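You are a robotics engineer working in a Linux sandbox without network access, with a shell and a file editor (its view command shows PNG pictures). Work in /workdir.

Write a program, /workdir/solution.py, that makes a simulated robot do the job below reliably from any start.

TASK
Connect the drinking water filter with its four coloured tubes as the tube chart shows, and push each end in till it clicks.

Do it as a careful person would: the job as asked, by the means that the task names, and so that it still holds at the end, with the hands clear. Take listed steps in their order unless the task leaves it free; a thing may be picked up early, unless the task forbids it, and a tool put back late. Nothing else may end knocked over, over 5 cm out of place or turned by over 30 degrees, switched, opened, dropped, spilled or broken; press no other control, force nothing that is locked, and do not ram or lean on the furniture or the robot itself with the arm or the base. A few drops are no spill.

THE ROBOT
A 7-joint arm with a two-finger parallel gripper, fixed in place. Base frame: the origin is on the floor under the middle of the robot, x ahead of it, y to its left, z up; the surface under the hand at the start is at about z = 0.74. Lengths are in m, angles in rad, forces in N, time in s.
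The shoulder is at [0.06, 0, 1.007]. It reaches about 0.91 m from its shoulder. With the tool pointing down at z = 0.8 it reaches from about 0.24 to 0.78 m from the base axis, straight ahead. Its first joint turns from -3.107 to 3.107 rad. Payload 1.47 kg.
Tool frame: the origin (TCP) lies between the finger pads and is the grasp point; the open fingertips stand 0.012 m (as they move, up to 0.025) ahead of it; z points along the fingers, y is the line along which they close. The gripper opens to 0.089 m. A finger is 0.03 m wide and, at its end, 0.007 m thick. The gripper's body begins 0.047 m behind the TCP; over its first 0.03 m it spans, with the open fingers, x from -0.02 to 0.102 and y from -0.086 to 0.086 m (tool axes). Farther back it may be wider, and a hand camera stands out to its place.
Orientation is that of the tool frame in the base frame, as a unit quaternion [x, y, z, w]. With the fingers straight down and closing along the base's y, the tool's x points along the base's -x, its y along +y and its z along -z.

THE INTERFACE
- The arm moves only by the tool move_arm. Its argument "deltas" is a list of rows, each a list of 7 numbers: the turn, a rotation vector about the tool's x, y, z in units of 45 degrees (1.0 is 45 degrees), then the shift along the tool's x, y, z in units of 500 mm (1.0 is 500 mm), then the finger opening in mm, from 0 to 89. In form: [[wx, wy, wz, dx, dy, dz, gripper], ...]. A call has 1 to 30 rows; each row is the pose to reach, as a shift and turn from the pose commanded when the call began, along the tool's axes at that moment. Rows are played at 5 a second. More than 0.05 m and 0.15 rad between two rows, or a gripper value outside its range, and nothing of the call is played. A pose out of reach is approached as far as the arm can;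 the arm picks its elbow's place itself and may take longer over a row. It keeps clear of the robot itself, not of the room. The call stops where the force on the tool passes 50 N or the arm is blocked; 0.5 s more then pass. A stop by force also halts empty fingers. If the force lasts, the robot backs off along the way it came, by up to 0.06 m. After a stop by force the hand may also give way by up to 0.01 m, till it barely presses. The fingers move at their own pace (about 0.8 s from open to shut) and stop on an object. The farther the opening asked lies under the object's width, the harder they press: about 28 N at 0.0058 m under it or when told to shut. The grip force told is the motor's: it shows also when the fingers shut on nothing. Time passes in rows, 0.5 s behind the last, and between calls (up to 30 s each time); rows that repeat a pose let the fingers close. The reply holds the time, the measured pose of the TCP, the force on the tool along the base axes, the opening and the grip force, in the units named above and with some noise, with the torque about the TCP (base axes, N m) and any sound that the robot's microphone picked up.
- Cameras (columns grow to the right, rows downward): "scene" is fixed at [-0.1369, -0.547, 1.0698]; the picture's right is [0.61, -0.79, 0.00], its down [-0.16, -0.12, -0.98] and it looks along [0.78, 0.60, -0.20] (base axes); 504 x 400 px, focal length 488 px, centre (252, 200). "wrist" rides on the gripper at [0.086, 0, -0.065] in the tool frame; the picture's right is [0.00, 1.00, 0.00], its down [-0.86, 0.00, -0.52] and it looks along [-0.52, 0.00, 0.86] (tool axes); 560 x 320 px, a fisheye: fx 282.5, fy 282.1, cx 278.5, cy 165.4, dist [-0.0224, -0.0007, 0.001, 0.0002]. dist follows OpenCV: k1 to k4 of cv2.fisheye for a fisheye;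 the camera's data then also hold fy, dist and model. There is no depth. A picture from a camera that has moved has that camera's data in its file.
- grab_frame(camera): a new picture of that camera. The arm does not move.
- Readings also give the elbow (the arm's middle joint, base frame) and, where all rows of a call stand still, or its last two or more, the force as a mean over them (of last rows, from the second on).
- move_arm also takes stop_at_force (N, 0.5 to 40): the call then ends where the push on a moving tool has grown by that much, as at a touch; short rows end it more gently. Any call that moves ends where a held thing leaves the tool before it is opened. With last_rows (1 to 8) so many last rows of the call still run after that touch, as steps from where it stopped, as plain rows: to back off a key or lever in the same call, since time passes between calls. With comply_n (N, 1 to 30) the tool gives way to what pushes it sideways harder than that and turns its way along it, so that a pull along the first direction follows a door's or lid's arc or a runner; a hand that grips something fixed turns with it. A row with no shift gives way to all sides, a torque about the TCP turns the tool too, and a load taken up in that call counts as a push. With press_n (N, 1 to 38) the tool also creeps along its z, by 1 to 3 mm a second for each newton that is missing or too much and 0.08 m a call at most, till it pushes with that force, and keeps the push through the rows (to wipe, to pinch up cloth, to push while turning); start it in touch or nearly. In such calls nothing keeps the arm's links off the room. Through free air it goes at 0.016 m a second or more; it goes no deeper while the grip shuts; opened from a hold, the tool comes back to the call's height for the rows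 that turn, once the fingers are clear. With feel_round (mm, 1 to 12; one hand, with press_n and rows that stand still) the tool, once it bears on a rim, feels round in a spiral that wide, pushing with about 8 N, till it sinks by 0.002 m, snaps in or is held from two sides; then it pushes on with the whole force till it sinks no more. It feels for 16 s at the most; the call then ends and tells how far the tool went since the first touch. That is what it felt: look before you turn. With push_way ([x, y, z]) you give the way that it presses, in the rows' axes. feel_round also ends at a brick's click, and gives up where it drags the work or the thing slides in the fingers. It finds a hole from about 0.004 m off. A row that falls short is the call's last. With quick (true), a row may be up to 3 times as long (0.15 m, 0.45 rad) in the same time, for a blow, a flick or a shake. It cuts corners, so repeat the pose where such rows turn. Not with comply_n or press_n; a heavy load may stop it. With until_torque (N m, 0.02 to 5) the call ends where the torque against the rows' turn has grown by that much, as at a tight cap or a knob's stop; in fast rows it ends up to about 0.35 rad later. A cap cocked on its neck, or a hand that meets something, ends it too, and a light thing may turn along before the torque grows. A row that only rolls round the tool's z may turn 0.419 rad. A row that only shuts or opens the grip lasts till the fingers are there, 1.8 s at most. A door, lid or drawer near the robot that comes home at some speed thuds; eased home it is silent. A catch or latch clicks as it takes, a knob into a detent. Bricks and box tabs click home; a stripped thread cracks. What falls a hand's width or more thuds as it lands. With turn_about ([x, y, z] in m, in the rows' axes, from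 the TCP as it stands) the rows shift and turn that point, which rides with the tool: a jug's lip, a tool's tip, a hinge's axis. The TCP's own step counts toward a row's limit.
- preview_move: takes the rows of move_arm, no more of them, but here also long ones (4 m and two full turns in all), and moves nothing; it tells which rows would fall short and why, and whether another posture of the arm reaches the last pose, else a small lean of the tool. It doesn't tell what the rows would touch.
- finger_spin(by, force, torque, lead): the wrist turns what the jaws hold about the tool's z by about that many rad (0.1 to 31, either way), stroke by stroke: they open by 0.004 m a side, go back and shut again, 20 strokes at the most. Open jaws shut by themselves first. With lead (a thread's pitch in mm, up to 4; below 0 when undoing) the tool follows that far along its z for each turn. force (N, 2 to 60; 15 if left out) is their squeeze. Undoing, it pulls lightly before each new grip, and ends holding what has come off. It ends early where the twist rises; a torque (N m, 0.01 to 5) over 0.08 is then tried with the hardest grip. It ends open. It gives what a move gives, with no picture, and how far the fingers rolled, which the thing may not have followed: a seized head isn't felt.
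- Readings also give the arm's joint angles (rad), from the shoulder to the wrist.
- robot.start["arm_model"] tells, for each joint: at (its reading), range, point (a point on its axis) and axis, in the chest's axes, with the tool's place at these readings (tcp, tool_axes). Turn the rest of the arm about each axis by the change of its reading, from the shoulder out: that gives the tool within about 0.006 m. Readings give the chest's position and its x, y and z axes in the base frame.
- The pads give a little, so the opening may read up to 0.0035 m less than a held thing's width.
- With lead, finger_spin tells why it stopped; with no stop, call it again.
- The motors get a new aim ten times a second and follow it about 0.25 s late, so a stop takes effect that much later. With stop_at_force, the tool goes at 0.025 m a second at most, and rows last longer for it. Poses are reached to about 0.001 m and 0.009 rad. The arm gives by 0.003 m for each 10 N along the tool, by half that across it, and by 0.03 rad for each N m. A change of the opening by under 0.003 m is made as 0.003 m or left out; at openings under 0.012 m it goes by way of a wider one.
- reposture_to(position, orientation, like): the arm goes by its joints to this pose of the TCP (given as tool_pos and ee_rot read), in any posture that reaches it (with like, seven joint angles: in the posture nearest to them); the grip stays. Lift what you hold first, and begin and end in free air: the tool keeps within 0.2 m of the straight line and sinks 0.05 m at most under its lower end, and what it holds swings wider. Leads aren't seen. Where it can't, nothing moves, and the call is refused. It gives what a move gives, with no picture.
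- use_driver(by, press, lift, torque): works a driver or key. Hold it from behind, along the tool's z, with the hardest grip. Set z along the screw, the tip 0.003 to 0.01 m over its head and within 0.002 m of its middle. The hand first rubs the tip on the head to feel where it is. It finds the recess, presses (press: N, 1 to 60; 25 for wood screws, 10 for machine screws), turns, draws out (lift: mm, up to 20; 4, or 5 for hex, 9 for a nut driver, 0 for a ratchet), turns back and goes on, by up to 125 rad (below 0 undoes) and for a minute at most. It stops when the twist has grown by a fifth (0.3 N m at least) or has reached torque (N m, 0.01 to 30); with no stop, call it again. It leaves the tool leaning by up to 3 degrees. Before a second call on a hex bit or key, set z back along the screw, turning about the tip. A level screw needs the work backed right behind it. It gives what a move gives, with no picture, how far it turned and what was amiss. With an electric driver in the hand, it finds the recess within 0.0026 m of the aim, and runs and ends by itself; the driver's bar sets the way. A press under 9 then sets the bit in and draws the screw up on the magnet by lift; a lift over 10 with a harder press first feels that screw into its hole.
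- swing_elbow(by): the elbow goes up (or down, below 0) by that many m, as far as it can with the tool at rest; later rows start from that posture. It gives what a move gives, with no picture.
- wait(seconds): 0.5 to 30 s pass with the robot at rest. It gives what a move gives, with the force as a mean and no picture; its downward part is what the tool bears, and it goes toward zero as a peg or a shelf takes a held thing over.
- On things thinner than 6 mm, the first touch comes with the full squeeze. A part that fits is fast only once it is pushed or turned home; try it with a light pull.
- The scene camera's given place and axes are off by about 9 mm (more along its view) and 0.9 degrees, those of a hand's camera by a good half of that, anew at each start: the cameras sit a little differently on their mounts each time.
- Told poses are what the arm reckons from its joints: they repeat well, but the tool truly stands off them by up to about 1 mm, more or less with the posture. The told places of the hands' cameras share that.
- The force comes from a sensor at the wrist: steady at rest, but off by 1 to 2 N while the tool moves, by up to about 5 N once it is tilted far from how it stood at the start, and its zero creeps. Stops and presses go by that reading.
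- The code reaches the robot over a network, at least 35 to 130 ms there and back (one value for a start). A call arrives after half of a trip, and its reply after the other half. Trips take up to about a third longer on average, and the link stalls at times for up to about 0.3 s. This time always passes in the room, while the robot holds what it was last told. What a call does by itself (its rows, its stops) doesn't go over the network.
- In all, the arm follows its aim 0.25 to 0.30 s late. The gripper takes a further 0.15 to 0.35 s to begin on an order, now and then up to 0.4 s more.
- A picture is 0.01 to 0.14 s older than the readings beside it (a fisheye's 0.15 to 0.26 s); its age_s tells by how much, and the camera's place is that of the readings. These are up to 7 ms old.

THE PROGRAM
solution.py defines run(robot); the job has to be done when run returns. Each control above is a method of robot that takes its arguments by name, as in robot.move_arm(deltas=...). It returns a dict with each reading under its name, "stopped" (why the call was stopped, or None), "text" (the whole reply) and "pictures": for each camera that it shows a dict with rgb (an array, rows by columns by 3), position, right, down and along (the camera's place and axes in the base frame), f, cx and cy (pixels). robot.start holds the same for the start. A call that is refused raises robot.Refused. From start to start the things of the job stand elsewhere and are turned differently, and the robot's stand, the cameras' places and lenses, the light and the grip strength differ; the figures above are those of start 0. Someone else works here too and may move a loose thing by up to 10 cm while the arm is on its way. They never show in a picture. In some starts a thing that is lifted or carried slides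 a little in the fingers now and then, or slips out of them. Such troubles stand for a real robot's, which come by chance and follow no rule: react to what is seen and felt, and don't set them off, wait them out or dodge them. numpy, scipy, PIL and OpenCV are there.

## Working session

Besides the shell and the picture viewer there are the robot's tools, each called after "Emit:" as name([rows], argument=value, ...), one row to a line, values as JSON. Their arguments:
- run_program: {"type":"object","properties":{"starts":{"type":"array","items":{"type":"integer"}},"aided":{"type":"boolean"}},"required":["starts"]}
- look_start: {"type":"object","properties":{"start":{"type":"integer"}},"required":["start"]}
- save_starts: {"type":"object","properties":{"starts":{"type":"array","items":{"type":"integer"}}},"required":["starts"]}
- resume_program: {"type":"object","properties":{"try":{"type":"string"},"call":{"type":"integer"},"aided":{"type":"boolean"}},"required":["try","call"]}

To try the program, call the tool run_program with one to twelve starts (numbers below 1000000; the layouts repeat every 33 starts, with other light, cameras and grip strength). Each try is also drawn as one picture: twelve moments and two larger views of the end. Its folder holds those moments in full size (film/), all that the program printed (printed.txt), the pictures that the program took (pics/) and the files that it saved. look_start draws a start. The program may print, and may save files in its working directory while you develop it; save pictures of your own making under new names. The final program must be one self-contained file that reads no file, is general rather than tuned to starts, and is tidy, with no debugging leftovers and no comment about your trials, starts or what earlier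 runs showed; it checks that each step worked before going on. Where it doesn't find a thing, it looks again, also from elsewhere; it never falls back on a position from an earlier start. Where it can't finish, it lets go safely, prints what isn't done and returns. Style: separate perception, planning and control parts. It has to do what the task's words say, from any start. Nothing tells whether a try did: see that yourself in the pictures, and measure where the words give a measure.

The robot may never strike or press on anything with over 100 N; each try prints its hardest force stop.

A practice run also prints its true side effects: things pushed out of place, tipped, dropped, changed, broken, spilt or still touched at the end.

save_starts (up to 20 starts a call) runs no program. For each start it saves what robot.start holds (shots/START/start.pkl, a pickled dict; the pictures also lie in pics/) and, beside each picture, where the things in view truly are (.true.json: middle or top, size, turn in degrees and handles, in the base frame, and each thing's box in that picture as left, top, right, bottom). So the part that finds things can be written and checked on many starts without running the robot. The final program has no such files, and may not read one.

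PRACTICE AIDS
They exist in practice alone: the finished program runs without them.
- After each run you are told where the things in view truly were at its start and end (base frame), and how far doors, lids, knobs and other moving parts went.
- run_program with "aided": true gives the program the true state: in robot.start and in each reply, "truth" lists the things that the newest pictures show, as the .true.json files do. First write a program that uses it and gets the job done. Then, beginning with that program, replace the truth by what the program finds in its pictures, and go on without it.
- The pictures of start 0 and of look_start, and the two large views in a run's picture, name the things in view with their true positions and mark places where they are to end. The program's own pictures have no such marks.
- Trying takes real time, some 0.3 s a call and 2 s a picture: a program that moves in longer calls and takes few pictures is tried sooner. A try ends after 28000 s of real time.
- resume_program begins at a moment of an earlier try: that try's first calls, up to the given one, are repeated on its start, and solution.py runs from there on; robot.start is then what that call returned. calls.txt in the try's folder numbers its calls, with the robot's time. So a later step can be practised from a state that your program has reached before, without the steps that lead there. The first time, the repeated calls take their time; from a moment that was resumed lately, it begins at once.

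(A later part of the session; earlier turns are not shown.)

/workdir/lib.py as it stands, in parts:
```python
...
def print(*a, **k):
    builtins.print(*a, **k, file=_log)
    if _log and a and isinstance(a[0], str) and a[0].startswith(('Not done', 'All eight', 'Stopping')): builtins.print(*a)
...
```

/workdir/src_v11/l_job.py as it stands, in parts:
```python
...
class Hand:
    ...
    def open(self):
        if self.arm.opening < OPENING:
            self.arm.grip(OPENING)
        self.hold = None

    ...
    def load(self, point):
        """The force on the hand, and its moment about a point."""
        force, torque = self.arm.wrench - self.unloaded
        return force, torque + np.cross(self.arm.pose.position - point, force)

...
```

Emit:
run_program(starts=[1012,1013,1014,1015,1016,1017,1018,1019,1020,1021,1022,1023])

```text
start 1012: the program ran to its end; ended at 982 s after 468 calls; force stops 0; side effects: none; picture: runs/039_start1012/film.png
truly, at the start (base frame, m): red tube middle [0.582, -0.344, 0.744]; red tube end middle [0.482, -0.353, 0.747], turned -72.0 degrees; red tube end middle [0.495, -0.395, 0.747], turned -72.0 degrees; yellow tube middle [0.802, 0.214, 0.744]; yellow tube end middle [0.7, 0.244, 0.747], turned -126.0 degrees; yellow tube end middle [0.674, 0.209, 0.747], turned -126.0 degrees; green tube middle [0.571, -0.262, 0.755]; green tube end middle [0.45, -0.216, 0.747], turned -97.0 degrees; green tube end middle [0.446, -0.259, 0.747], turned -97.0 degrees; blue tube middle [0.54, 0.203, 0.744]; blue tube end middle [0.441, 0.224, 0.747], turned -89.0 degrees; blue tube end middle [0.442, 0.18, 0.747], turned -89.0 degrees
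truly, at the end (base frame, m): red tube middle [0.616, 0.098, 0.911]; red tube end middle [0.686, 0.069, 0.822], turned -123.0 degrees; red tube end middle [0.546, 0.134, 0.823], turned -122.0 degrees; yellow tube middle [0.621, -0.054, 0.905]; yellow tube end middle [0.615, 0.071, 0.822], turned -105.0 degrees; yellow tube end middle [0.676, -0.181, 0.822], turned 52.0 degrees; green tube middle [0.567, -0.048, 0.924]; green tube end middle [0.543, 0.074, 0.822], turned 173.0 degrees; green tube end middle [0.604, -0.178, 0.822], turned -162.0 degrees; blue tube middle [0.604, -0.207, 0.912]; blue tube end middle [0.533, -0.175, 0.822], turned -75.0 degrees; blue tube end middle [0.674, -0.241, 0.822], turned -92.0 degrees; drinking water filter middle [0.61, -0.054, 0.778], turned -92.0 degrees
All eight ends are home.

start 1013: the program ran to its end; ended at 1018 s after 497 calls; force stops 0; side effects: none; picture: runs/039_start1013/film.png
truly, at the start (base frame, m): red tube middle [0.572, -0.427, 0.747]; red tube end middle [0.471, -0.428, 0.748], turned -76.0 degrees; red tube end middle [0.482, -0.471, 0.748], turned -77.0 degrees; yellow tube middle [0.549, 0.208, 0.744]; yellow tube end middle [0.427, 0.251, 0.747], turned -102.0 degrees; yellow tube end middle [0.418, 0.208, 0.747], turned -102.0 degrees; green tube middle [0.634, -0.393, 0.745]; green tube end middle [0.52, -0.332, 0.747], turned -109.0 degrees; green tube end middle [0.51, -0.366, 0.748], turned -113.0 degrees; blue tube middle [0.717, 0.32, 0.744]; blue tube end middle [0.619, 0.342, 0.747], turned -90.0 degrees; blue tube end middle [0.619, 0.298, 0.747], turned -90.0 degrees; drinking water filter middle [0.582, -0.051, 0.778], turned -82.0 degrees
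truly, at the end (base frame, m): red tube middle [0.562, 0.096, 0.909]; red tube end middle [0.487, 0.123, 0.822], turned 126.0 degrees; red tube end middle [0.637, 0.083, 0.822], turned 44.0 degrees; yellow tube middle [0.589, -0.059, 0.915]; yellow tube end middle [0.566, 0.073, 0.822], turned 45.0 degrees; yellow tube end middle [0.67, -0.165, 0.822], turned -175.0 degrees; green tube middle [0.551, -0.057, 0.927]; green tube end middle [0.495, 0.063, 0.823], turned -172.0 degrees; green tube end middle [0.599, -0.174, 0.822], turned -153.0 degrees; blue tube middle [0.605, -0.201, 0.911]; blue tube end middle [0.528, -0.184, 0.822], turned -78.0 degrees; blue tube end middle [0.678, -0.225, 0.822], turned -82.0 degrees; drinking water filter middle [0.582, -0.051, 0.778], turned -82.0 degrees
All eight ends are home.

start 1014: the program ran to its end; ended at 1029 s after 526 calls; force stops 0; side effects: none; picture: runs/039_start1014/film.png
truly, at the start (base frame, m): red tube middle [0.723, -0.43, 0.744]; red tube end middle [0.632, -0.387, 0.747], turned -103.0 degrees; red tube end middle [0.623, -0.43, 0.747], turned -103.0 degrees; yellow tube middle [0.739, 0.282, 0.744]; yellow tube end middle [0.611, 0.302, 0.747], turned -89.0 degrees; yellow tube end middle [0.611, 0.258, 0.747], turned -89.0 degrees; green tube middle [0.576, -0.334, 0.744]; green tube end middle [0.471, -0.265, 0.747], turned -122.0 degrees; green tube end middle [0.447, -0.302, 0.747], turned -122.0 degrees; blue tube middle [0.575, 0.408, 0.744]; blue tube end middle [0.479, 0.437, 0.747], turned -94.0 degrees; blue tube end middle [0.476, 0.393, 0.747], turned -94.0 degrees; drinking water filter middle [0.57, 0.002, 0.778], turned -93.0 degrees
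truly, at the end (base frame, m): red tube middle [0.578, 0.153, 0.912]; red tube end middle [0.648, 0.123, 0.823], turned -130.0 degrees; red tube end middle [0.509, 0.191, 0.822], turned -112.0 degrees; yellow tube middle [0.573, -0.007, 0.911]; yellow tube end middle [0.577, 0.127, 0.822], turned 29.0 degrees; yellow tube end middle [0.634, -0.126, 0.822], turned 173.0 degrees; green tube middle [0.556, 0.008, 0.922]; green tube end middle [0.505, 0.131, 0.822], turned 167.0 degrees; green tube end middle [0.562, -0.122, 0.822], turned -107.0 degrees; blue tube middle [0.564, -0.148, 0.908]; blue tube end middle [0.631, -0.186, 0.822], turned 69.0 degrees; blue tube end middle [0.491, -0.119, 0.822], turned 21.0 degrees; drinking water filter middle [0.57, 0.002, 0.778], turned -93.0 degrees
All eight ends are home.

start 1015: the program ran to its end; ended at 869 s after 436 calls; force stops 0; side effects: none; picture: runs/039_start1015/film.png
truly, at the start (base frame, m): red tube middle [0.498, -0.435, 0.748]; red tube end middle [0.402, -0.401, 0.747], turned -93.0 degrees; red tube end middle [0.399, -0.445, 0.747], turned -93.0 degrees; yellow tube middle [0.517, 0.146, 0.744]; yellow tube end middle [0.39, 0.153, 0.747], turned -90.0 degrees; yellow tube end middle [0.39, 0.109, 0.747], turned -90.0 degrees; green tube middle [0.617, -0.425, 0.744]; green tube end middle [0.49, -0.401, 0.747], turned -91.0 degrees; green tube end middle [0.489, -0.445, 0.747], turned -91.0 degrees; blue tube middle [0.636, 0.301, 0.744]; blue tube end middle [0.544, 0.341, 0.747], turned -101.0 degrees; blue tube end middle [0.535, 0.298, 0.747], turned -101.0 degrees
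truly, at the end (base frame, m): red tube middle [0.607, 0.046, 0.91]; red tube end middle [0.679, 0.013, 0.822], turned -127.0 degrees; red tube end middle [0.543, 0.088, 0.822], turned -131.0 degrees; yellow tube middle [0.602, -0.115, 0.911]; yellow tube end middle [0.608, 0.02, 0.822], turned 39.0 degrees; yellow tube end middle [0.653, -0.235, 0.822], turned 163.0 degrees; green tube middle [0.564, -0.102, 0.928]; green tube end middle [0.536, 0.028, 0.822], turned 173.0 degrees; green tube end middle [0.581, -0.228, 0.822], turned -158.0 degrees; blue tube middle [0.583, -0.253, 0.908]; blue tube end middle [0.647, -0.295, 0.822], turned 55.0 degrees; blue tube end middle [0.51, -0.221, 0.822], turned 6.0 degrees; drinking water filter middle [0.594, -0.104, 0.778], turned -96.0 degrees
All eight ends are home.

start 1016: the program ran to its end; ended at 986 s after 467 calls; force stops 0; side effects: none; picture: runs/039_start1016/film.png
truly, at the start (base frame, m): red tube middle [0.621, -0.292, 0.744]; red tube end middle [0.521, -0.3, 0.747], turned -73.0 degrees; red tube end middle [0.534, -0.342, 0.747], turned -73.0 degrees; yellow tube middle [0.71, 0.343, 0.744]; yellow tube end middle [0.581, 0.349, 0.747], turned -83.0 degrees; yellow tube end middle [0.586, 0.305, 0.747], turned -83.0 degrees; green tube middle [0.538, -0.169, 0.746]; green tube end middle [0.437, -0.105, 0.747], turned -73.0 degrees; green tube end middle [0.45, -0.147, 0.747], turned -72.0 degrees; blue tube middle [0.675, 0.452, 0.744]; blue tube end middle [0.585, 0.496, 0.747], turned -103.0 degrees; blue tube end middle [0.575, 0.454, 0.747], turned -103.0 degrees; drinking water filter middle [0.657, 0.049, 0.778], turned -88.0 degrees; tube chart middle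 [0.899, 0.065, 0.873], turned -89.0 degrees
truly, at the end (base frame, m): red tube middle [0.651, 0.2, 0.911]; red tube end middle [0.724, 0.177, 0.822], turned -133.0 degrees; red tube end middle [0.578, 0.231, 0.822], turned -120.0 degrees; yellow tube middle [0.663, 0.039, 0.911]; yellow tube end middle [0.734, -0.073, 0.822], turned 3.0 degrees; yellow tube end middle [0.652, 0.173, 0.822], turned -103.0 degrees; green tube middle [0.58, 0.027, 0.884]; green tube end middle [0.58, 0.17, 0.822], turned -164.0 degrees; green tube end middle [0.662, -0.076, 0.822], turned -180.0 degrees; blue tube middle [0.665, -0.104, 0.912]; blue tube end middle [0.59, -0.079, 0.822], turned -63.0 degrees; blue tube end middle [0.736, -0.133, 0.822], turned -77.0 degrees; drinking water filter middle [0.657, 0.049, 0.778], turned -88.0 degrees
All eight ends are home.

start 1017: the program ran to its end; ended at 1145 s after 523 calls; force stops 0; side effects: none; picture: runs/039_start1017/film.png
truly, at the start (base frame, m): red tube middle [0.568, -0.306, 0.744]; red tube end middle [0.468, -0.317, 0.747], turned -71.0 degrees; red tube end middle [0.482, -0.358, 0.747], turned -71.0 degrees; yellow tube middle [0.498, 0.269, 0.753]; yellow tube end middle [0.393, 0.276, 0.747], turned -110.0 degrees; yellow tube end middle [0.378, 0.235, 0.747], turned -110.0 degrees; green tube middle [0.483, -0.212, 0.745]; green tube end middle [0.411, -0.115, 0.747], turned -84.0 degrees; green tube end middle [0.414, -0.159, 0.747], turned -87.0 degrees; blue tube middle [0.528, 0.346, 0.744]; blue tube end middle [0.429, 0.363, 0.747], turned -87.0 degrees; blue tube end middle [0.431, 0.319, 0.747], turned -87.0 degrees
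truly, at the end (base frame, m): red tube middle [0.596, 0.193, 0.911]; red tube end middle [0.666, 0.163, 0.822], turned -139.0 degrees; red tube end middle [0.528, 0.232, 0.822], turned -121.0 degrees; yellow tube middle [0.632, 0.044, 0.913]; yellow tube end middle [0.649, -0.086, 0.822], turned 133.0 degrees; yellow tube end middle [0.595, 0.167, 0.822], turned -103.0 degrees; green tube middle [0.489, 0.025, 0.864]; green tube end middle [0.523, 0.173, 0.822], turned -156.0 degrees; green tube end middle [0.577, -0.081, 0.822], turned -158.0 degrees; blue tube middle [0.578, -0.11, 0.913]; blue tube end middle [0.506, -0.077, 0.823], turned -61.0 degrees; blue tube end middle [0.644, -0.147, 0.822], turned -73.0 degrees; drinking water filter middle [0.586, 0.043, 0.778], turned -94.0 degrees
The yellow tube: the end is not where it was.
The yellow tube: the fingers have not caught it.
The yellow tube: the end is not where it was.
The yellow tube: the end is not where it was.
All eight ends are home.

start 1018: the program ran to its end; ended at 980 s after 487 calls; force stops 0; side effects: none; picture: runs/039_start1018/film.png
truly, at the start (base frame, m): red tube middle [0.66, -0.32, 0.744]; red tube end middle [0.572, -0.272, 0.747], turned -106.0 degrees; red tube end middle [0.559, -0.314, 0.747], turned -106.0 degrees; yellow tube middle [0.46, 0.245, 0.749]; yellow tube end middle [0.394, 0.241, 0.747], turned -129.0 degrees; yellow tube end middle [0.367, 0.206, 0.747], turned -128.0 degrees; green tube middle [0.611, -0.239, 0.744]; green tube end middle [0.485, -0.219, 0.747], turned -95.0 degrees; green tube end middle [0.481, -0.263, 0.747], turned -95.0 degrees; blue tube middle [0.534, 0.376, 0.744]; blue tube end middle [0.441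, 0.413, 0.747], turned -99.0 degrees; blue tube end middle [0.434, 0.369, 0.747], turned -99.0 degrees; drinking water filter middle [0.581, 0.051, 0.778], turned -95.0 degrees
truly, at the end (base frame, m): red tube middle [0.594, 0.201, 0.911]; red tube end middle [0.664, 0.169, 0.822], turned -141.0 degrees; red tube end middle [0.526, 0.241, 0.822], turned -127.0 degrees; yellow tube middle [0.651, 0.045, 0.882]; yellow tube end middle [0.642, -0.08, 0.822], turned 112.0 degrees; yellow tube end middle [0.592, 0.175, 0.822], turned -110.0 degrees; green tube middle [0.562, 0.056, 0.925]; green tube end middle [0.521, 0.181, 0.822], turned -176.0 degrees; green tube end middle [0.57, -0.073, 0.822], turned -157.0 degrees; blue tube middle [0.57, -0.102, 0.912]; blue tube end middle [0.499, -0.067, 0.822], turned -55.0 degrees; blue tube end middle [0.636, -0.14, 0.822], turned -68.0 degrees; drinking water filter middle [0.581, 0.051, 0.778], turned -95.0 degrees
The yellow tube: the end is not where it was.
All eight ends are home.

start 1019: the program ran to its end; ended at 1002 s after 484 calls; force stops 0; side effects: none; picture: runs/039_start1019/film.png
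truly, at the start (base frame, m): red tube middle [0.569, -0.301, 0.744]; red tube end middle [0.482, -0.247, 0.747], turned -96.0 degrees; red tube end middle [0.477, -0.29, 0.747], turned -96.0 degrees; yellow tube middle [0.595, 0.2, 0.757]; yellow tube end middle [0.493, 0.272, 0.748], turned -118.0 degrees; yellow tube end middle [0.471, 0.235, 0.748], turned -120.0 degrees; green tube middle [0.756, -0.313, 0.744]; green tube end middle [0.639, -0.259, 0.747], turned -105.0 degrees; green tube end middle [0.627, -0.301, 0.747], turned -105.0 degrees; blue tube middle [0.58, 0.304, 0.744]; blue tube end middle [0.514, 0.38, 0.747], turned -126.0 degrees; blue tube end middle [0.488, 0.345, 0.747], turned -126.0 degrees; drinking water filter middle [0.637, 0.011, 0.778], turned -92.0 degrees
truly, at the end (base frame, m): red tube middle [0.635, 0.158, 0.905]; red tube end middle [0.712, 0.134, 0.822], turned -10.0 degrees; red tube end middle [0.571, 0.198, 0.822], turned -125.0 degrees; yellow tube middle [0.653, -0.008, 0.919]; yellow tube end middle [0.706, -0.115, 0.822], turned 140.0 degrees; yellow tube end middle [0.641, 0.136, 0.822], turned -69.0 degrees; green tube middle [0.603, 0.01, 0.924]; green tube end middle [0.569, 0.137, 0.822], turned 153.0 degrees; green tube end middle [0.634, -0.113, 0.822], turned 167.0 degrees; blue tube middle [0.635, -0.144, 0.912]; blue tube end middle [0.563, -0.112, 0.822], turned -62.0 degrees; blue tube end middle [0.704, -0.176, 0.822], turned -94.0 degrees; drinking water filter middle [0.637, 0.011, 0.778], turned -92.0 degrees
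All eight ends are home.

start 1020: the program ran to its end; ended at 1118 s after 551 calls; force stops 0; side effects: none; picture: runs/039_start1020/film.png
truly, at the start (base frame, m): red tube middle [0.546, -0.311, 0.744]; red tube end middle [0.446, -0.309, 0.747], turned -79.0 degrees; red tube end middle [0.454, -0.352, 0.747], turned -79.0 degrees; yellow tube middle [0.625, 0.337, 0.744]; yellow tube end middle [0.495, 0.346, 0.747], turned -84.0 degrees; yellow tube end middle [0.5, 0.302, 0.747], turned -84.0 degrees; green tube middle [0.486, -0.139, 0.759]; green tube end middle [0.372, -0.077, 0.747], turned -103.0 degrees; green tube end middle [0.362, -0.119, 0.747], turned -103.0 degrees; blue tube middle [0.51, 0.367, 0.744]; blue tube end middle [0.433, 0.394, 0.747], turned -123.0 degrees; blue tube end middle [0.409, 0.357, 0.747], turned -122.0 degrees; drinking water filter middle [0.546, 0.039, 0.778], turned -91.0 degrees
truly, at the end (base frame, m): red tube middle [0.549, 0.191, 0.911]; red tube end middle [0.62, 0.162, 0.822], turned -117.0 degrees; red tube end middle [0.478, 0.225, 0.822], turned -115.0 degrees; yellow tube middle [0.552, 0.027, 0.911]; yellow tube end middle [0.615, -0.087, 0.822], turned 32.0 degrees; yellow tube end middle [0.548, 0.163, 0.822], turned -92.0 degrees; green tube middle [0.491, 0.041, 0.924]; green tube end middle [0.476, 0.165, 0.822], turned -158.0 degrees; green tube end middle [0.543, -0.086, 0.822], turned -152.0 degrees; blue tube middle [0.538, -0.149, 0.895]; blue tube end middle [0.614, -0.148, 0.822], turned 99.0 degrees; blue tube end middle [0.471, -0.085, 0.822], turned 101.0 degrees; drinking water filter middle [0.546, 0.039, 0.778], turned -91.0 degrees
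The blue tube: the end is not where it was.
All eight ends are home.

start 1021: the program ran to its end; ended at 964 s after 499 calls; force stops 0; side effects: none; picture: runs/039_start1021/film.png
truly, at the start (base frame, m): red tube middle [0.67, -0.35, 0.744]; red tube end middle [0.57, -0.364, 0.747], turned -69.0 degrees; red tube end middle [0.586, -0.405, 0.747], turned -69.0 degrees; yellow tube middle [0.507, 0.226, 0.744]; yellow tube end middle [0.384, 0.249, 0.747], turned -101.0 degrees; yellow tube end middle [0.376, 0.206, 0.747], turned -101.0 degrees; green tube middle [0.476, -0.173, 0.751]; green tube end middle [0.365, -0.131, 0.747], turned -60.0 degrees; green tube end middle [0.388, -0.168, 0.747], turned -59.0 degrees; blue tube middle [0.671, 0.351, 0.744]; blue tube end middle [0.595, 0.416, 0.747], turned -118.0 degrees; blue tube end middle [0.574, 0.378, 0.747], turned -118.0 degrees; drinking water filter middle [0.595, -0.012, 0.778], turned -90.0 degrees; tube chart middle [0.843, -0.032, 0.873], turned -95.0 degrees
truly, at the end (base frame, m): red tube middle [0.595, 0.14, 0.91]; red tube end middle [0.666, 0.113, 0.822], turned -112.0 degrees; red tube end middle [0.523, 0.173, 0.822], turned -110.0 degrees; yellow tube middle [0.605, -0.022, 0.911]; yellow tube end middle [0.595, 0.113, 0.822], turned 43.0 degrees; yellow tube end middle [0.667, -0.136, 0.822], turned 176.0 degrees; green tube middle [0.508, -0.026, 0.875]; green tube end middle [0.523, 0.113, 0.822], turned -177.0 degrees; green tube end middle [0.595, -0.136, 0.822], turned 146.0 degrees; blue tube middle [0.598, -0.164, 0.912]; blue tube end middle [0.523, -0.137, 0.823], turned -78.0 degrees; blue tube end middle [0.667, -0.197, 0.822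], turned -77.0 degrees; drinking water filter middle [0.595, -0.012, 0.778], turned -90.0 degrees
All eight ends are home.

start 1022: the program ran to its end; ended at 1135 s after 568 calls; force stops 0; side effects: none; picture: runs/039_start1022/film.png
truly, at the start (base frame, m): red tube middle [0.553, -0.446, 0.744]; red tube end middle [0.475, -0.382, 0.747], turned -117.0 degrees; red tube end middle [0.455, -0.422, 0.747], turned -117.0 degrees; yellow tube middle [0.713, 0.328, 0.744]; yellow tube end middle [0.585, 0.303, 0.747], turned -69.0 degrees; yellow tube end middle [0.601, 0.262, 0.747], turned -69.0 degrees; green tube middle [0.674, -0.32, 0.744]; green tube end middle [0.552, -0.274, 0.747], turned -101.0 degrees; green tube end middle [0.544, -0.317, 0.747], turned -101.0 degrees; blue tube middle [0.505, 0.285, 0.744]; blue tube end middle [0.435, 0.356, 0.747], turned -123.0 degrees; blue tube end middle [0.411, 0.319, 0.747], turned -123.0 degrees; drinking water filter middle [0.548, -0.004, 0.778], turned -87.0 degrees
truly, at the end (base frame, m): red tube middle [0.538, 0.149, 0.911]; red tube end middle [0.612, 0.126, 0.822], turned -122.0 degrees; red tube end middle [0.465, 0.177, 0.822], turned -126.0 degrees; yellow tube middle [0.552, -0.01, 0.91]; yellow tube end middle [0.54, 0.121, 0.822], turned 42.0 degrees; yellow tube end middle [0.627, -0.124, 0.822], turned 149.0 degrees; green tube middle [0.515, -0.007, 0.927]; green tube end middle [0.468, 0.117, 0.823], turned -180.0 degrees; green tube end middle [0.555, -0.128, 0.822], turned -166.0 degrees; blue tube middle [0.558, -0.157, 0.912]; blue tube end middle [0.483, -0.133, 0.822], turned -62.0 degrees; blue tube end middle [0.63, -0.184, 0.822], turned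 -75.0 degrees; drinking water filter middle [0.548, -0.004, 0.778], turned -87.0 degrees
The yellow tube: it is not where it was plugged in.
All eight ends are home.

start 1023: the program ran to its end; ended at 1037 s after 551 calls; force stops 0; side effects: none; picture: runs/039_start1023/film.png
truly, at the start (base frame, m): red tube middle [0.707, -0.275, 0.744]; red tube end middle [0.609, -0.3, 0.747], turned -63.0 degrees; red tube end middle [0.629, -0.339, 0.747], turned -63.0 degrees; yellow tube middle [0.745, 0.319, 0.746]; yellow tube end middle [0.623, 0.365, 0.748], turned -100.0 degrees; yellow tube end middle [0.616, 0.319, 0.748], turned -103.0 degrees; green tube middle [0.618, -0.199, 0.744]; green tube end middle [0.486, -0.211, 0.747], turned -61.0 degrees; green tube end middle [0.507, -0.25, 0.747], turned -61.0 degrees; blue tube middle [0.561, 0.492, 0.744]; blue tube end middle [0.461, 0.481, 0.747], turned -71.0 degrees; blue tube end middle [0.475, 0.44, 0.747], turned -71.0 degrees; drinking water filter middle [0.552, 0.044, 0.778], turned -89.0 degrees
truly, at the end (base frame, m): red tube middle [0.545, 0.186, 0.91]; red tube end middle [0.621, 0.171, 0.822], turned 109.0 degrees; red tube end middle [0.476, 0.227, 0.822], turned -99.0 degrees; yellow tube middle [0.688, 0.34, 0.746]; yellow tube end middle [0.538, 0.364, 0.748], turned -88.0 degrees; yellow tube end middle [0.592, 0.27, 0.748], turned -79.0 degrees; green tube middle [0.496, 0.033, 0.922]; green tube end middle [0.477, 0.167, 0.822], turned 177.0 degrees; green tube end middle [0.555, -0.08, 0.822], turned -156.0 degrees; blue tube middle [0.558, -0.109, 0.912]; blue tube end middle [0.483, -0.082, 0.822], turned -64.0 degrees; blue tube end middle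 [0.628, -0.139, 0.822], turned -74.0 degrees; drinking water filter middle [0.552, 0.044, 0.778], turned -89.0 degrees
The yellow tube: it is pinched and drags something along.
The yellow tube: it is pinched and drags something along.
Not done: yellow tube in SEDIMENT OUT, yellow tube in CARBON IN
```

```bash
cd /workdir && ls runs/039_start1023/pics | head -40 | tr '\n' ' '; ls dev; for r in 028 029 030 031; do echo == $r; ls runs/${r}_start33 | tr '\n' ' '; diff <(sed -n '/^def run(robot)/,$p' runs/${r}_start33/solution.py | tail -n +11) /dev/null | cut -c1-200 | head -50; done
```

```text
000_scene.json 000_scene.png 000_wrist.json 000_wrist.png 002_wrist.json 002_wrist.png 005_wrist.json 005_wrist.png 007_wrist.json 007_wrist.png 010_wrist.json 010_wrist.png 012_wrist.json 012_wrist.png 015_wrist.json 015_wrist.png 020_wrist.json 020_wrist.png 023_wrist.json 023_wrist.png 027_wrist.json 027_wrist.png 057_wrist.json 057_wrist.png 060_wrist.json 060_wrist.png 063_wrist.json 063_wrist.png 066_wrist.json 066_wrist.png 144_wrist.json 144_wrist.png 146_wrist.json 146_wrist.png 149_wrist.json 149_wrist.png 156_wrist.json 156_wrist.png 209_wrist.json 209_wrist.png arm2.py
b1.py
base.py
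cam.py
common.py
dbg.py
e1.py
e10.py
e11.py
e12.py
e2.py
e3.py
e4.py
e5.py
e6.py
e7.py
e8.py
e9.py
res.py
== 028
001_start_scene.pkl 002_s0_scene.pkl 003_s1_scene.pkl 004_s2_scene.pkl 005_s3_scene.pkl 006_s4_scene.pkl 007_s5_scene.pkl 008_s6_scene.pkl calls.txt film.png log.txt printed.txt solution.py 1,16d0
< 
< WHICH, MOVES = 'outer', [(0.0, 0.04, 0.01), (0.0, 0.04, 0.0), (0.0, 0.04, 0.0), (-0.02, 0.04, 0.0), (-0.05, 0.0, 0.03), (-0.05, 0, 0.05), (0, 0, 0.08)]
< def run(robot):
<     arm = Arm(robot); arm.pose.angles[0] = arm.aim.angles[0] = np.radians(167); arm.opening = OPENING
<     hand = Hand(arm)
<     def snap(tag):
<         r = robot.grab_frame(camera='scene')
<         dbg_pic(arm, r, np.zeros(6), np.ones(3), tag, 'scene')
<         builtins.print(tag, arm.pose.position.round(3), arm.settled_wrench().round(1).tolist()[0], [(t['name'], t['centre'], t.get('yaw')) for t in r['truth'] if 'chart' in t['name'] or t['name'] ==
<     c, yaw = {'outer': ([0.623, 0.365, 0.748], -100), 'inner': ([0.616, 0.319, 0.748], -103)}[WHICH]
<     axis = heading(np.radians(yaw - 90)); end = End(np.array(c) + 0.0054 * axis, axis)
<     pose = Hold.centred(np.radians(85), 0.0052).on(end, UP, arm.aim.angles[0])
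<     arm.go(pose.shifted(UP * 0.04)); snap('start')
<     hand.close_on(end, pose, UP, SLEEVE_WIDTHS)
<     for k, move in enumerate(MOVES):
<         arm.feel([arm.aim.shifted(move)] * 2, 5); snap('s%d' % k)
== 029
001_start_scene.pkl 002_s0_scene.pkl 003_s1_scene.pkl 004_s2_scene.pkl 005_s3_scene.pkl 006_s4_scene.pkl 007_s5_scene.pkl 008_s6_scene.pkl calls.txt film.png log.txt printed.txt solution.py 1,16d0
< 
< WHICH, MOVES = 'outer', [(0.63, 0.38, 0.79), (0.64, 0.43, 0.79), (0.64, 0.47, 0.79), (0.63, 0.50, 0.79), (0.62, 0.53, 0.79), (0.60, 0.56, 0.79), (0.58, 0.59, 0.79)]
< def run(robot):
<     arm = Arm(robot); arm.pose.angles[0] = arm.aim.angles[0] = np.radians(167); arm.opening = OPENING
<     hand = Hand(arm)
<     def snap(tag):
<         r = robot.grab_frame(camera='scene')
<         dbg_pic(arm, r, np.zeros(6), np.ones(3), tag, 'scene')
<         builtins.print(tag, arm.pose.position.round(3), arm.settled_wrench().round(1).tolist()[0], [(t['name'], t['centre'], t.get('yaw')) for t in r['truth'] if 'chart' in t['name'] or t['name'] ==
<     c, yaw = {'outer': ([0.623, 0.365, 0.748], -100), 'inner': ([0.616, 0.319, 0.748], -103)}[WHICH]
<     axis = heading(np.radians(yaw - 90)); end = End(np.array(c) + 0.0054 * axis, axis)
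<     pose = Hold.centred(np.radians(85), 0.0052).on(end, UP, arm.aim.angles[0])
<     arm.go(pose.shifted(UP * 0.04)); snap('start')
<     hand.close_on(end, pose, UP, SLEEVE_WIDTHS)
<     for k, move in enumerate(MOVES):
<         arm.feel([Pose(move, np.radians([205, -55]))] * 2, 5); snap('s%d' % k)
== 030
001_start_scene.pkl 002_up_scene.pkl 003_slack_scene.pkl 004_tug_scene.pkl 005_s0_scene.pkl 006_s1_scene.pkl 007_s2_scene.pkl calls.txt film.png log.txt printed.txt solution.py 1,20d0
< 
< def run(robot):
<     arm = Arm(robot); arm.pose.angles[0] = arm.aim.angles[0] = np.radians(167); arm.opening = OPENING
<     hand = Hand(arm)
<     def snap(tag):
<         r = robot.grab_frame(camera='scene')
<         dbg_pic(arm, r, np.zeros(6), np.ones(3), tag, 'scene')
<         builtins.print(tag, arm.pose.position.round(3), arm.settled_wrench().round(1).tolist()[0], [(t['name'], t['centre'], t.get('yaw')) for t in r['truth'] if 'chart' in t['name'] or t['name'] ==
<     c, yaw = {'outer': ([0.623, 0.365, 0.748], -100), 'inner': ([0.616, 0.319, 0.748], -103)}['inner']
<     axis = heading(np.radians(yaw - 90)); end = End(np.array(c) + 0.0054 * axis, axis)
<     pose = Hold.centred(np.radians(85), 0.0052).on(end, UP, arm.aim.angles[0])
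<     arm.go(pose.shifted(UP * 0.04)); snap('start')
<     hand.close_on(end, pose, UP, SLEEVE_WIDTHS)
<     arm.feel([arm.aim.shifted([0.0, 0.0, 0.02])] * 2, 5); snap('up')
<     arm.feel([arm.aim.shifted([0.02, 0.03, 0.0])] * 2, 5); snap('slack')
<     goal = arm.aim.shifted([-0.09, 0.045, 0.0])
<     arm._read(robot.move_arm(deltas=arm._rows([goal] * 3), quick=True), arm.aim.angles[0]); arm.aim = goal
<     builtins.print(arm.reply['text'][-200:]); snap('tug')
<     for k in range(3):
<         arm.feel([arm.aim.shifted([-0.03, 0.015, 0.0])] * 2, 5); snap('s%d' % k)
== 031
001_start_scene.pkl 002_up_scene.pkl 003_t0_scene.pkl 004_t1_scene.pkl 005_t2_scene.pkl 006_back_scene.pkl 007_s0_scene.pkl 008_s1_scene.pkl calls.txt film.png log.txt printed.txt solution.py 1,26d0
< 
< def run(robot):
<     arm = Arm(robot); arm.pose.angles[0] = arm.aim.angles[0] = np.radians(167); arm.opening = OPENING
<     hand = Hand(arm)
<     def snap(tag):
<         r = robot.grab_frame(camera='scene')
<         dbg_pic(arm, r, np.zeros(6), np.ones(3), tag, 'scene')
<         builtins.print(tag, arm.pose.position.round(3), arm.settled_wrench().round(1).tolist()[0], [(t['name'], t['centre'], t.get('yaw')) for t in r['truth'] if 'chart' in t['name'] or t['name'] ==
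<     c, yaw = {'outer': ([0.623, 0.365, 0.748], -100), 'inner': ([0.616, 0.319, 0.748], -103)}['inner']
<     axis = heading(np.radians(yaw - 90)); end = End(np.array(c) + 0.0054 * axis, axis)
<     pose = Hold.centred(np.radians(85), 0.0052).on(end, UP, arm.aim.angles[0])
<     arm.go(pose.shifted(UP * 0.04)); snap('start')
<     hand.close_on(end, pose, UP, SLEEVE_WIDTHS)
<     pinch = np.array([0.722, 0.300, 0.748])
<     base = arm.aim
<     def at(yaw, rise, twist, slack=0.0):
<         p = base.shifted(-axis * slack).turned(axis * twist, end.middle).turned(np.cross(axis, UP) * rise, pinch).turned(UP * yaw, pinch)
<         return p
<     arm.play([at(0, 0.25, 0)] * 2); snap('up')
<     for k, yaw in enumerate((-0.3, -0.6, -0.8)):
<         for rep in range(4):
<             arm.play([at(yaw, 0.25, 0.7, 0.004), at(yaw, 0.25, 0.7, 0.004), at(yaw, 0.25, -0.7, 0.004), at(yaw, 0.25, -0.7, 0.004)])
<         arm.play([at(yaw, 0.25, 0, 0.004)] * 2); snap('t%d' % k)
<     arm.play([at(0, 0.25, 0)] * 2); snap('back')
<     for k in range(2):
<         arm.feel([arm.aim.shifted([-0.015, 0.005, 0.0])] * 2, 5); snap('s%d' % k)
```

View /workdir/runs/039_start1023/film.png

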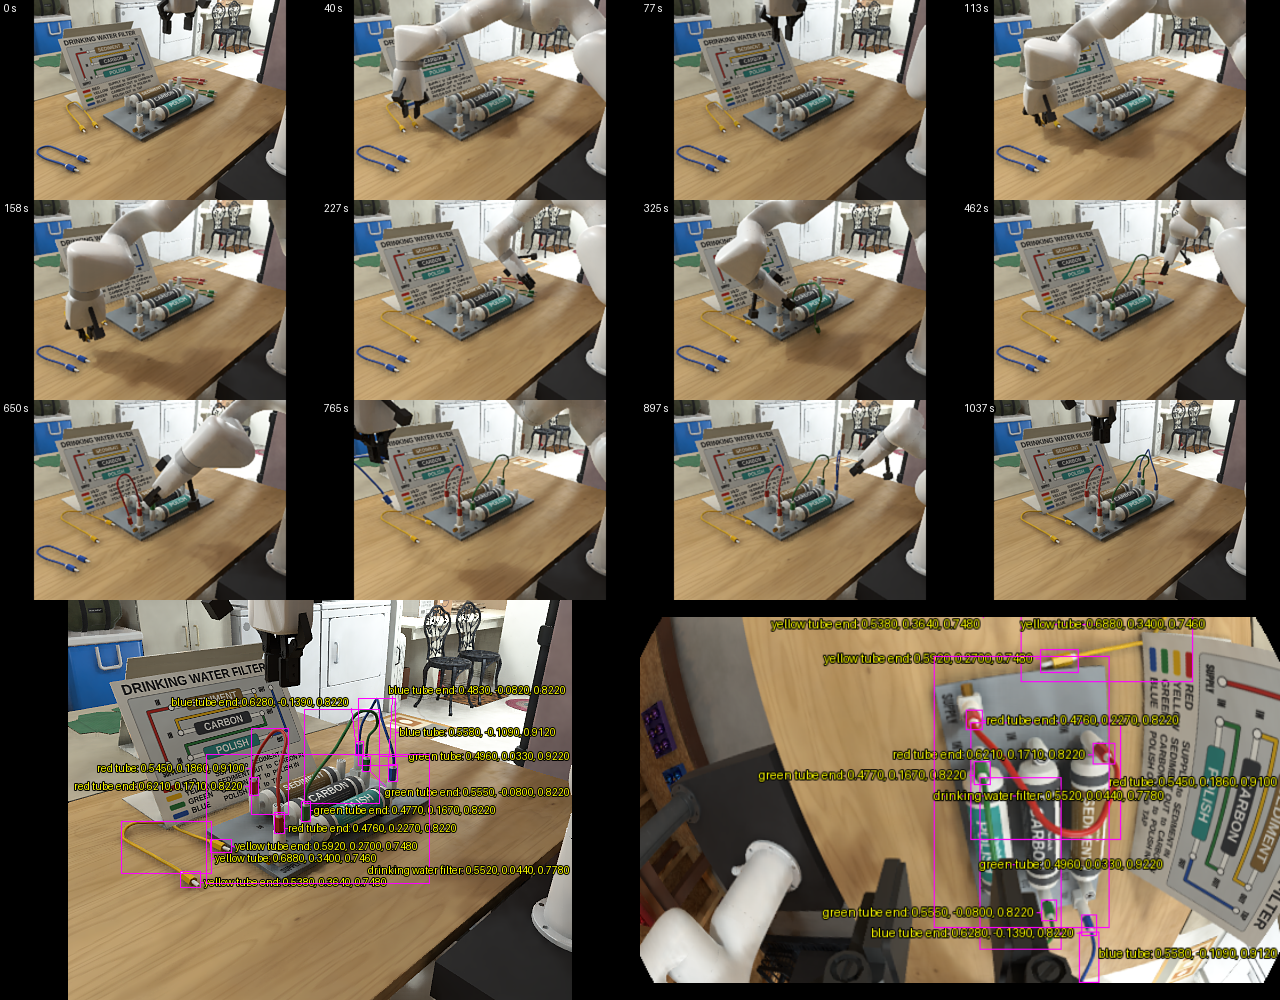

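```bash
cd /workdir && for r in 028 029 030 031; do echo == $r; cut -c1-260 runs/${r}_start33/printed.txt; head -3 runs/${r}_start33/calls.txt; done; python - <<'F'
import json,glob
for f in glob.glob('shots/0/pics/*.true.json'):
    d=json.load(open(f))
    for t in (d if isinstance(d,list) else d.get('things',d)):
        if 'chart' in str(t) or 'yellow' in str(t): print(t)
from PIL import Image
ims=[Image.open('runs/039_start1023/pics/%03d_wrist.png'%n) for n in (5,20,23,27)]
W=Image.new('RGB',(1680,960))
for i,m in enumerate(ims): W.paste(m.resize((840,480),Image.LANCZOS),(840*(i%2),480*(i//2)))
W.save('viz/a.png')
F
cat runs/039_start1023/calls.txt | sed -n 14,32p
```

```text
== 028
start [0.632 0.363 0.809] [0.1, 0.0, -0.2] [('yellow tube', [0.745, 0.319, 0.746], None), ('tube chart', [0.843, 0.081, 0.873], -91.0)]
s0 [0.632 0.403 0.784] [0.3, -0.1, -0.3] [('yellow tube', [0.743, 0.333, 0.75], None), ('tube chart', [0.843, 0.081, 0.873], -91.0)]
s1 [0.631 0.422 0.783] [0.3, -0.2, -0.1] [('yellow tube', [0.741, 0.341, 0.751], None), ('tube chart', [0.843, 0.081, 0.873], -91.0)]
s2 [0.63  0.423 0.784] [0.4, -0.2, -0.2] [('yellow tube', [0.741, 0.341, 0.751], None), ('tube chart', [0.843, 0.081, 0.873], -91.0)]
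s3 [0.624 0.434 0.785] [0.3, -0.3, -0.2] [('yellow tube', [0.737, 0.347, 0.752], None), ('tube chart', [0.843, 0.081, 0.873], -91.0)]
s4 [0.574 0.433 0.814] [0.5, -0.2, -0.3] [('yellow tube', [0.71, 0.353, 0.766], None), ('tube chart', [0.842, 0.081, 0.873], -91.0)]
s5 [0.525 0.433 0.864] [0.6, -0.3, -0.5] [('yellow tube', [0.674, 0.354, 0.787], None)]
s6 [0.524 0.433 0.944] [0.6, -0.4, -1.0] [('yellow tube', [0.639, 0.353, 0.812], None), ('tube chart', [0.805, 0.112, 0.873], -84.0)]
1 2.6 s move_arm
2 2.7 s grab_frame
3 5.9 s move_arm
== 029
start [0.632 0.364 0.808] [0.1, 0.0, -0.1] [('yellow tube', [0.745, 0.319, 0.746], None), ('tube chart', [0.843, 0.081, 0.873], -91.0)]
s0 [0.63 0.38 0.79] [0.2, -0.4, -0.6] [('yellow tube', [0.74, 0.332, 0.783], None), ('tube chart', [0.843, 0.081, 0.873], -91.0)]
s1 [0.64 0.43 0.79] [0.2, -0.6, -0.5] [('yellow tube', [0.74, 0.35, 0.782], None), ('tube chart', [0.842, 0.081, 0.873], -91.0)]
s2 [0.64 0.47 0.79] [0.3, -0.9, -0.7] [('yellow tube', [0.735, 0.366, 0.782], None), ('tube chart', [0.842, 0.082, 0.873], -91.0)]
s3 [0.63  0.499 0.791] [0.3, -0.9, -0.5] [('yellow tube', [0.725, 0.38, 0.783], None), ('tube chart', [0.84, 0.097, 0.874], -91.0)]
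s4 [0.62  0.529 0.791] [0.4, -1.2, -0.7] [('yellow tube', [0.714, 0.397, 0.781], None)]
s5 [0.6  0.56 0.79] [0.4, -1.2, -0.7] [('yellow tube', [0.696, 0.423, 0.78], None)]
s6 [0.58  0.589 0.791] [0.6, -1.1, -0.6] [('yellow tube', [0.678, 0.451, 0.78], None)]
1 2.6 s move_arm
2 2.7 s grab_frame
3 5.9 s move_arm
== 030
start [0.624 0.316 0.809] [0.0, 0.2, -0.1] [('yellow tube', [0.745, 0.319, 0.746], None), ('tube chart', [0.843, 0.081, 0.873], -91.0)]
up [0.625 0.317 0.794] [0.6, -0.2, -0.8] [('yellow tube', [0.742, 0.318, 0.75], None), ('tube chart', [0.84, 0.08, 0.873], -90.0)]
slack [0.645 0.346 0.794] [-0.1, -0.3, -0.6] [('yellow tube', [0.748, 0.325, 0.75], None), ('tube chart', [0.843, 0.082, 0.873], -91.0)]
15, -1.939]
elbow: [0.314, 0.069, 1.1469]
joints allow a turn about the tool's z of: [5.585, -1.222]
chest position: [0.0, -0.0, 1.0069]
chest axes: [[1.0, 0.0, 0.0], [0.0, 1.0, 0.0], [0.0, 0.0, 1.0]]
tug [0.554 0.392 0.794] [-0.2, -0.1, -0.5] [('yellow tube', [0.66, 0.391, 0.75], None), ('tube chart', [0.778, 0.157, 0.873], -87.0)]
s0 [0.526 0.406 0.794] [1.0, -0.5, -0.8] [('yellow tube', [0.636, 0.399, 0.75], None), ('tube chart', [0.766, 0.177, 0.873], -83.0)]
s1 [0.495 0.421 0.794] [0.2, 0.0, -0.3] [('yellow tube', [0.606, 0.427, 0.751], None), ('tube chart', [0.773, 0.221, 0.873], -72.0)]
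s2 [0.465 0.436 0.793] [0.2, -0.1, -0.3] [('yellow tube', [0.581, 0.424, 0.752], None), ('tube chart', [0.773, 0.221, 0.873], -72.0)]
1 2.6 s move_arm
2 2.7 s grab_frame
3 5.9 s move_arm
== 031
start [0.624 0.316 0.809] [0.0, 0.2, -0.1] [('yellow tube', [0.745, 0.319, 0.746], None), ('tube chart', [0.843, 0.081, 0.873], -91.0)]
up [0.634 0.315 0.797] [0.5, 0.1, -0.4] [('yellow tube', [0.745, 0.319, 0.749], None), ('tube chart', [0.842, 0.081, 0.873], -90.0)]
t0 [0.645 0.338 0.798] [-0.8, 0.6, 0.1] [('yellow tube', [0.745, 0.321, 0.749], None), ('tube chart', [0.842, 0.081, 0.873], -90.0)]
t1 [0.66  0.359 0.796] [-0.5, 0.3, -0.2] [('yellow tube', [0.747, 0.323, 0.749], None), ('tube chart', [0.842, 0.081, 0.873], -91.0)]
t2 [0.674 0.369 0.798] [-0.6, 0.5, 0.0] [('yellow tube', [0.748, 0.324, 0.749], None), ('tube chart', [0.842, 0.081, 0.873], -91.0)]
back [0.634 0.314 0.798] [0.7, -0.1, -0.5] [('yellow tube', [0.744, 0.319, 0.749], None), ('tube chart', [0.841, 0.08, 0.873], -90.0)]
s0 [0.62  0.32  0.798] [1.0, -0.3, -0.6] [('yellow tube', [0.729, 0.319, 0.75], None), ('tube chart', [0.83, 0.083, 0.873], -88.0)]
s1 [0.604 0.325 0.798] [0.5, -0.4, -0.6] [('yellow tube', [0.713, 0.321, 0.75], None), ('tube chart', [0.819, 0.087, 0.873], -87.0)]
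1 2.6 s move_arm
2 2.7 s grab_frame
3 5.9 s move_arm
{'name': 'yellow tube', 'centre': [0.745, 0.319, 0.746], 'corners': [[0.832, 0.325, 0.746], [0.648, 0.36, 0.748], [0.641, 0.313, 0.748], [0.826, 0.288, 0.755]], 'top_z': 0.755, 'box': [410, 183, 459, 246]}
{'name': 'yellow tube end', 'centre': [0.623, 0.365, 0.748], 'size': [0.017, 0.015, 0.041], 'yaw': -100.0, 'tilt': 90, 'foot_top_z': [0.739, 0.757], 'box': [456, 162, 472, 189]}
{'name': 'yellow tube end', 'centre': [0.616, 0.319, 0.748], 'size': [0.017, 0.015, 0.041], 'yaw': -103.0, 'tilt': 91, 'foot_top_z': [0.739, 0.758], 'box': [435, 157, 452, 187]}
{'name': 'tube chart', 'centre': [0.843, 0.081, 0.873], 'size': [0.42, 0.193, 0.265], 'yaw': -91.0, 'tilt': 0, 'foot_top_z': [0.74, 1.006], 'box': [133, 228, 430, 363]}
{'name': 'yellow tube', 'centre': [0.745, 0.319, 0.746], 'corners': [[0.832, 0.325, 0.746], [0.648, 0.36, 0.748], [0.641, 0.313, 0.748], [0.826, 0.288, 0.755]], 'top_z': 0.755, 'box': [156, 219, 197, 232]}
{'name': 'yellow tube end', 'centre': [0.623, 0.365, 0.748], 'size': [0.017, 0.015, 0.041], 'yaw': -100.0, 'tilt': 90, 'foot_top_z': [0.739, 0.757], 'box': [138, 225, 156, 232]}
{'name': 'yellow tube end', 'centre': [0.616, 0.319, 0.748], 'size': [0.017, 0.015, 0.041], 'yaw': -103.0, 'tilt': 91, 'foot_top_z': [0.739, 0.758], 'box': [158, 229, 167, 235]}
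{'name': 'tube chart', 'centre': [0.843, 0.081, 0.873], 'size': [0.42, 0.193, 0.265], 'yaw': -91.0, 'tilt': 0, 'foot_top_z': [0.74, 1.006], 'box': [206, 121, 387, 260]}
14 26.4 s reposture_to
15 29.1 s move_arm
16 29.2 s grab_frame
17 32.5 s move_arm
18 32.9 s grab_frame
19 40.4 s move_arm
20 42.7 s move_arm
21 42.8 s grab_frame
22 44.0 s wait
23 45.1 s wait
24 46.2 s wait
25 48.7 s move_arm
26 50.7 s move_arm
27 51.8 s move_arm
28 53.1 s move_arm
29 54.2 s wait
30 55.3 s wait
31 56.4 s wait
32 57.7 s move_arm
```

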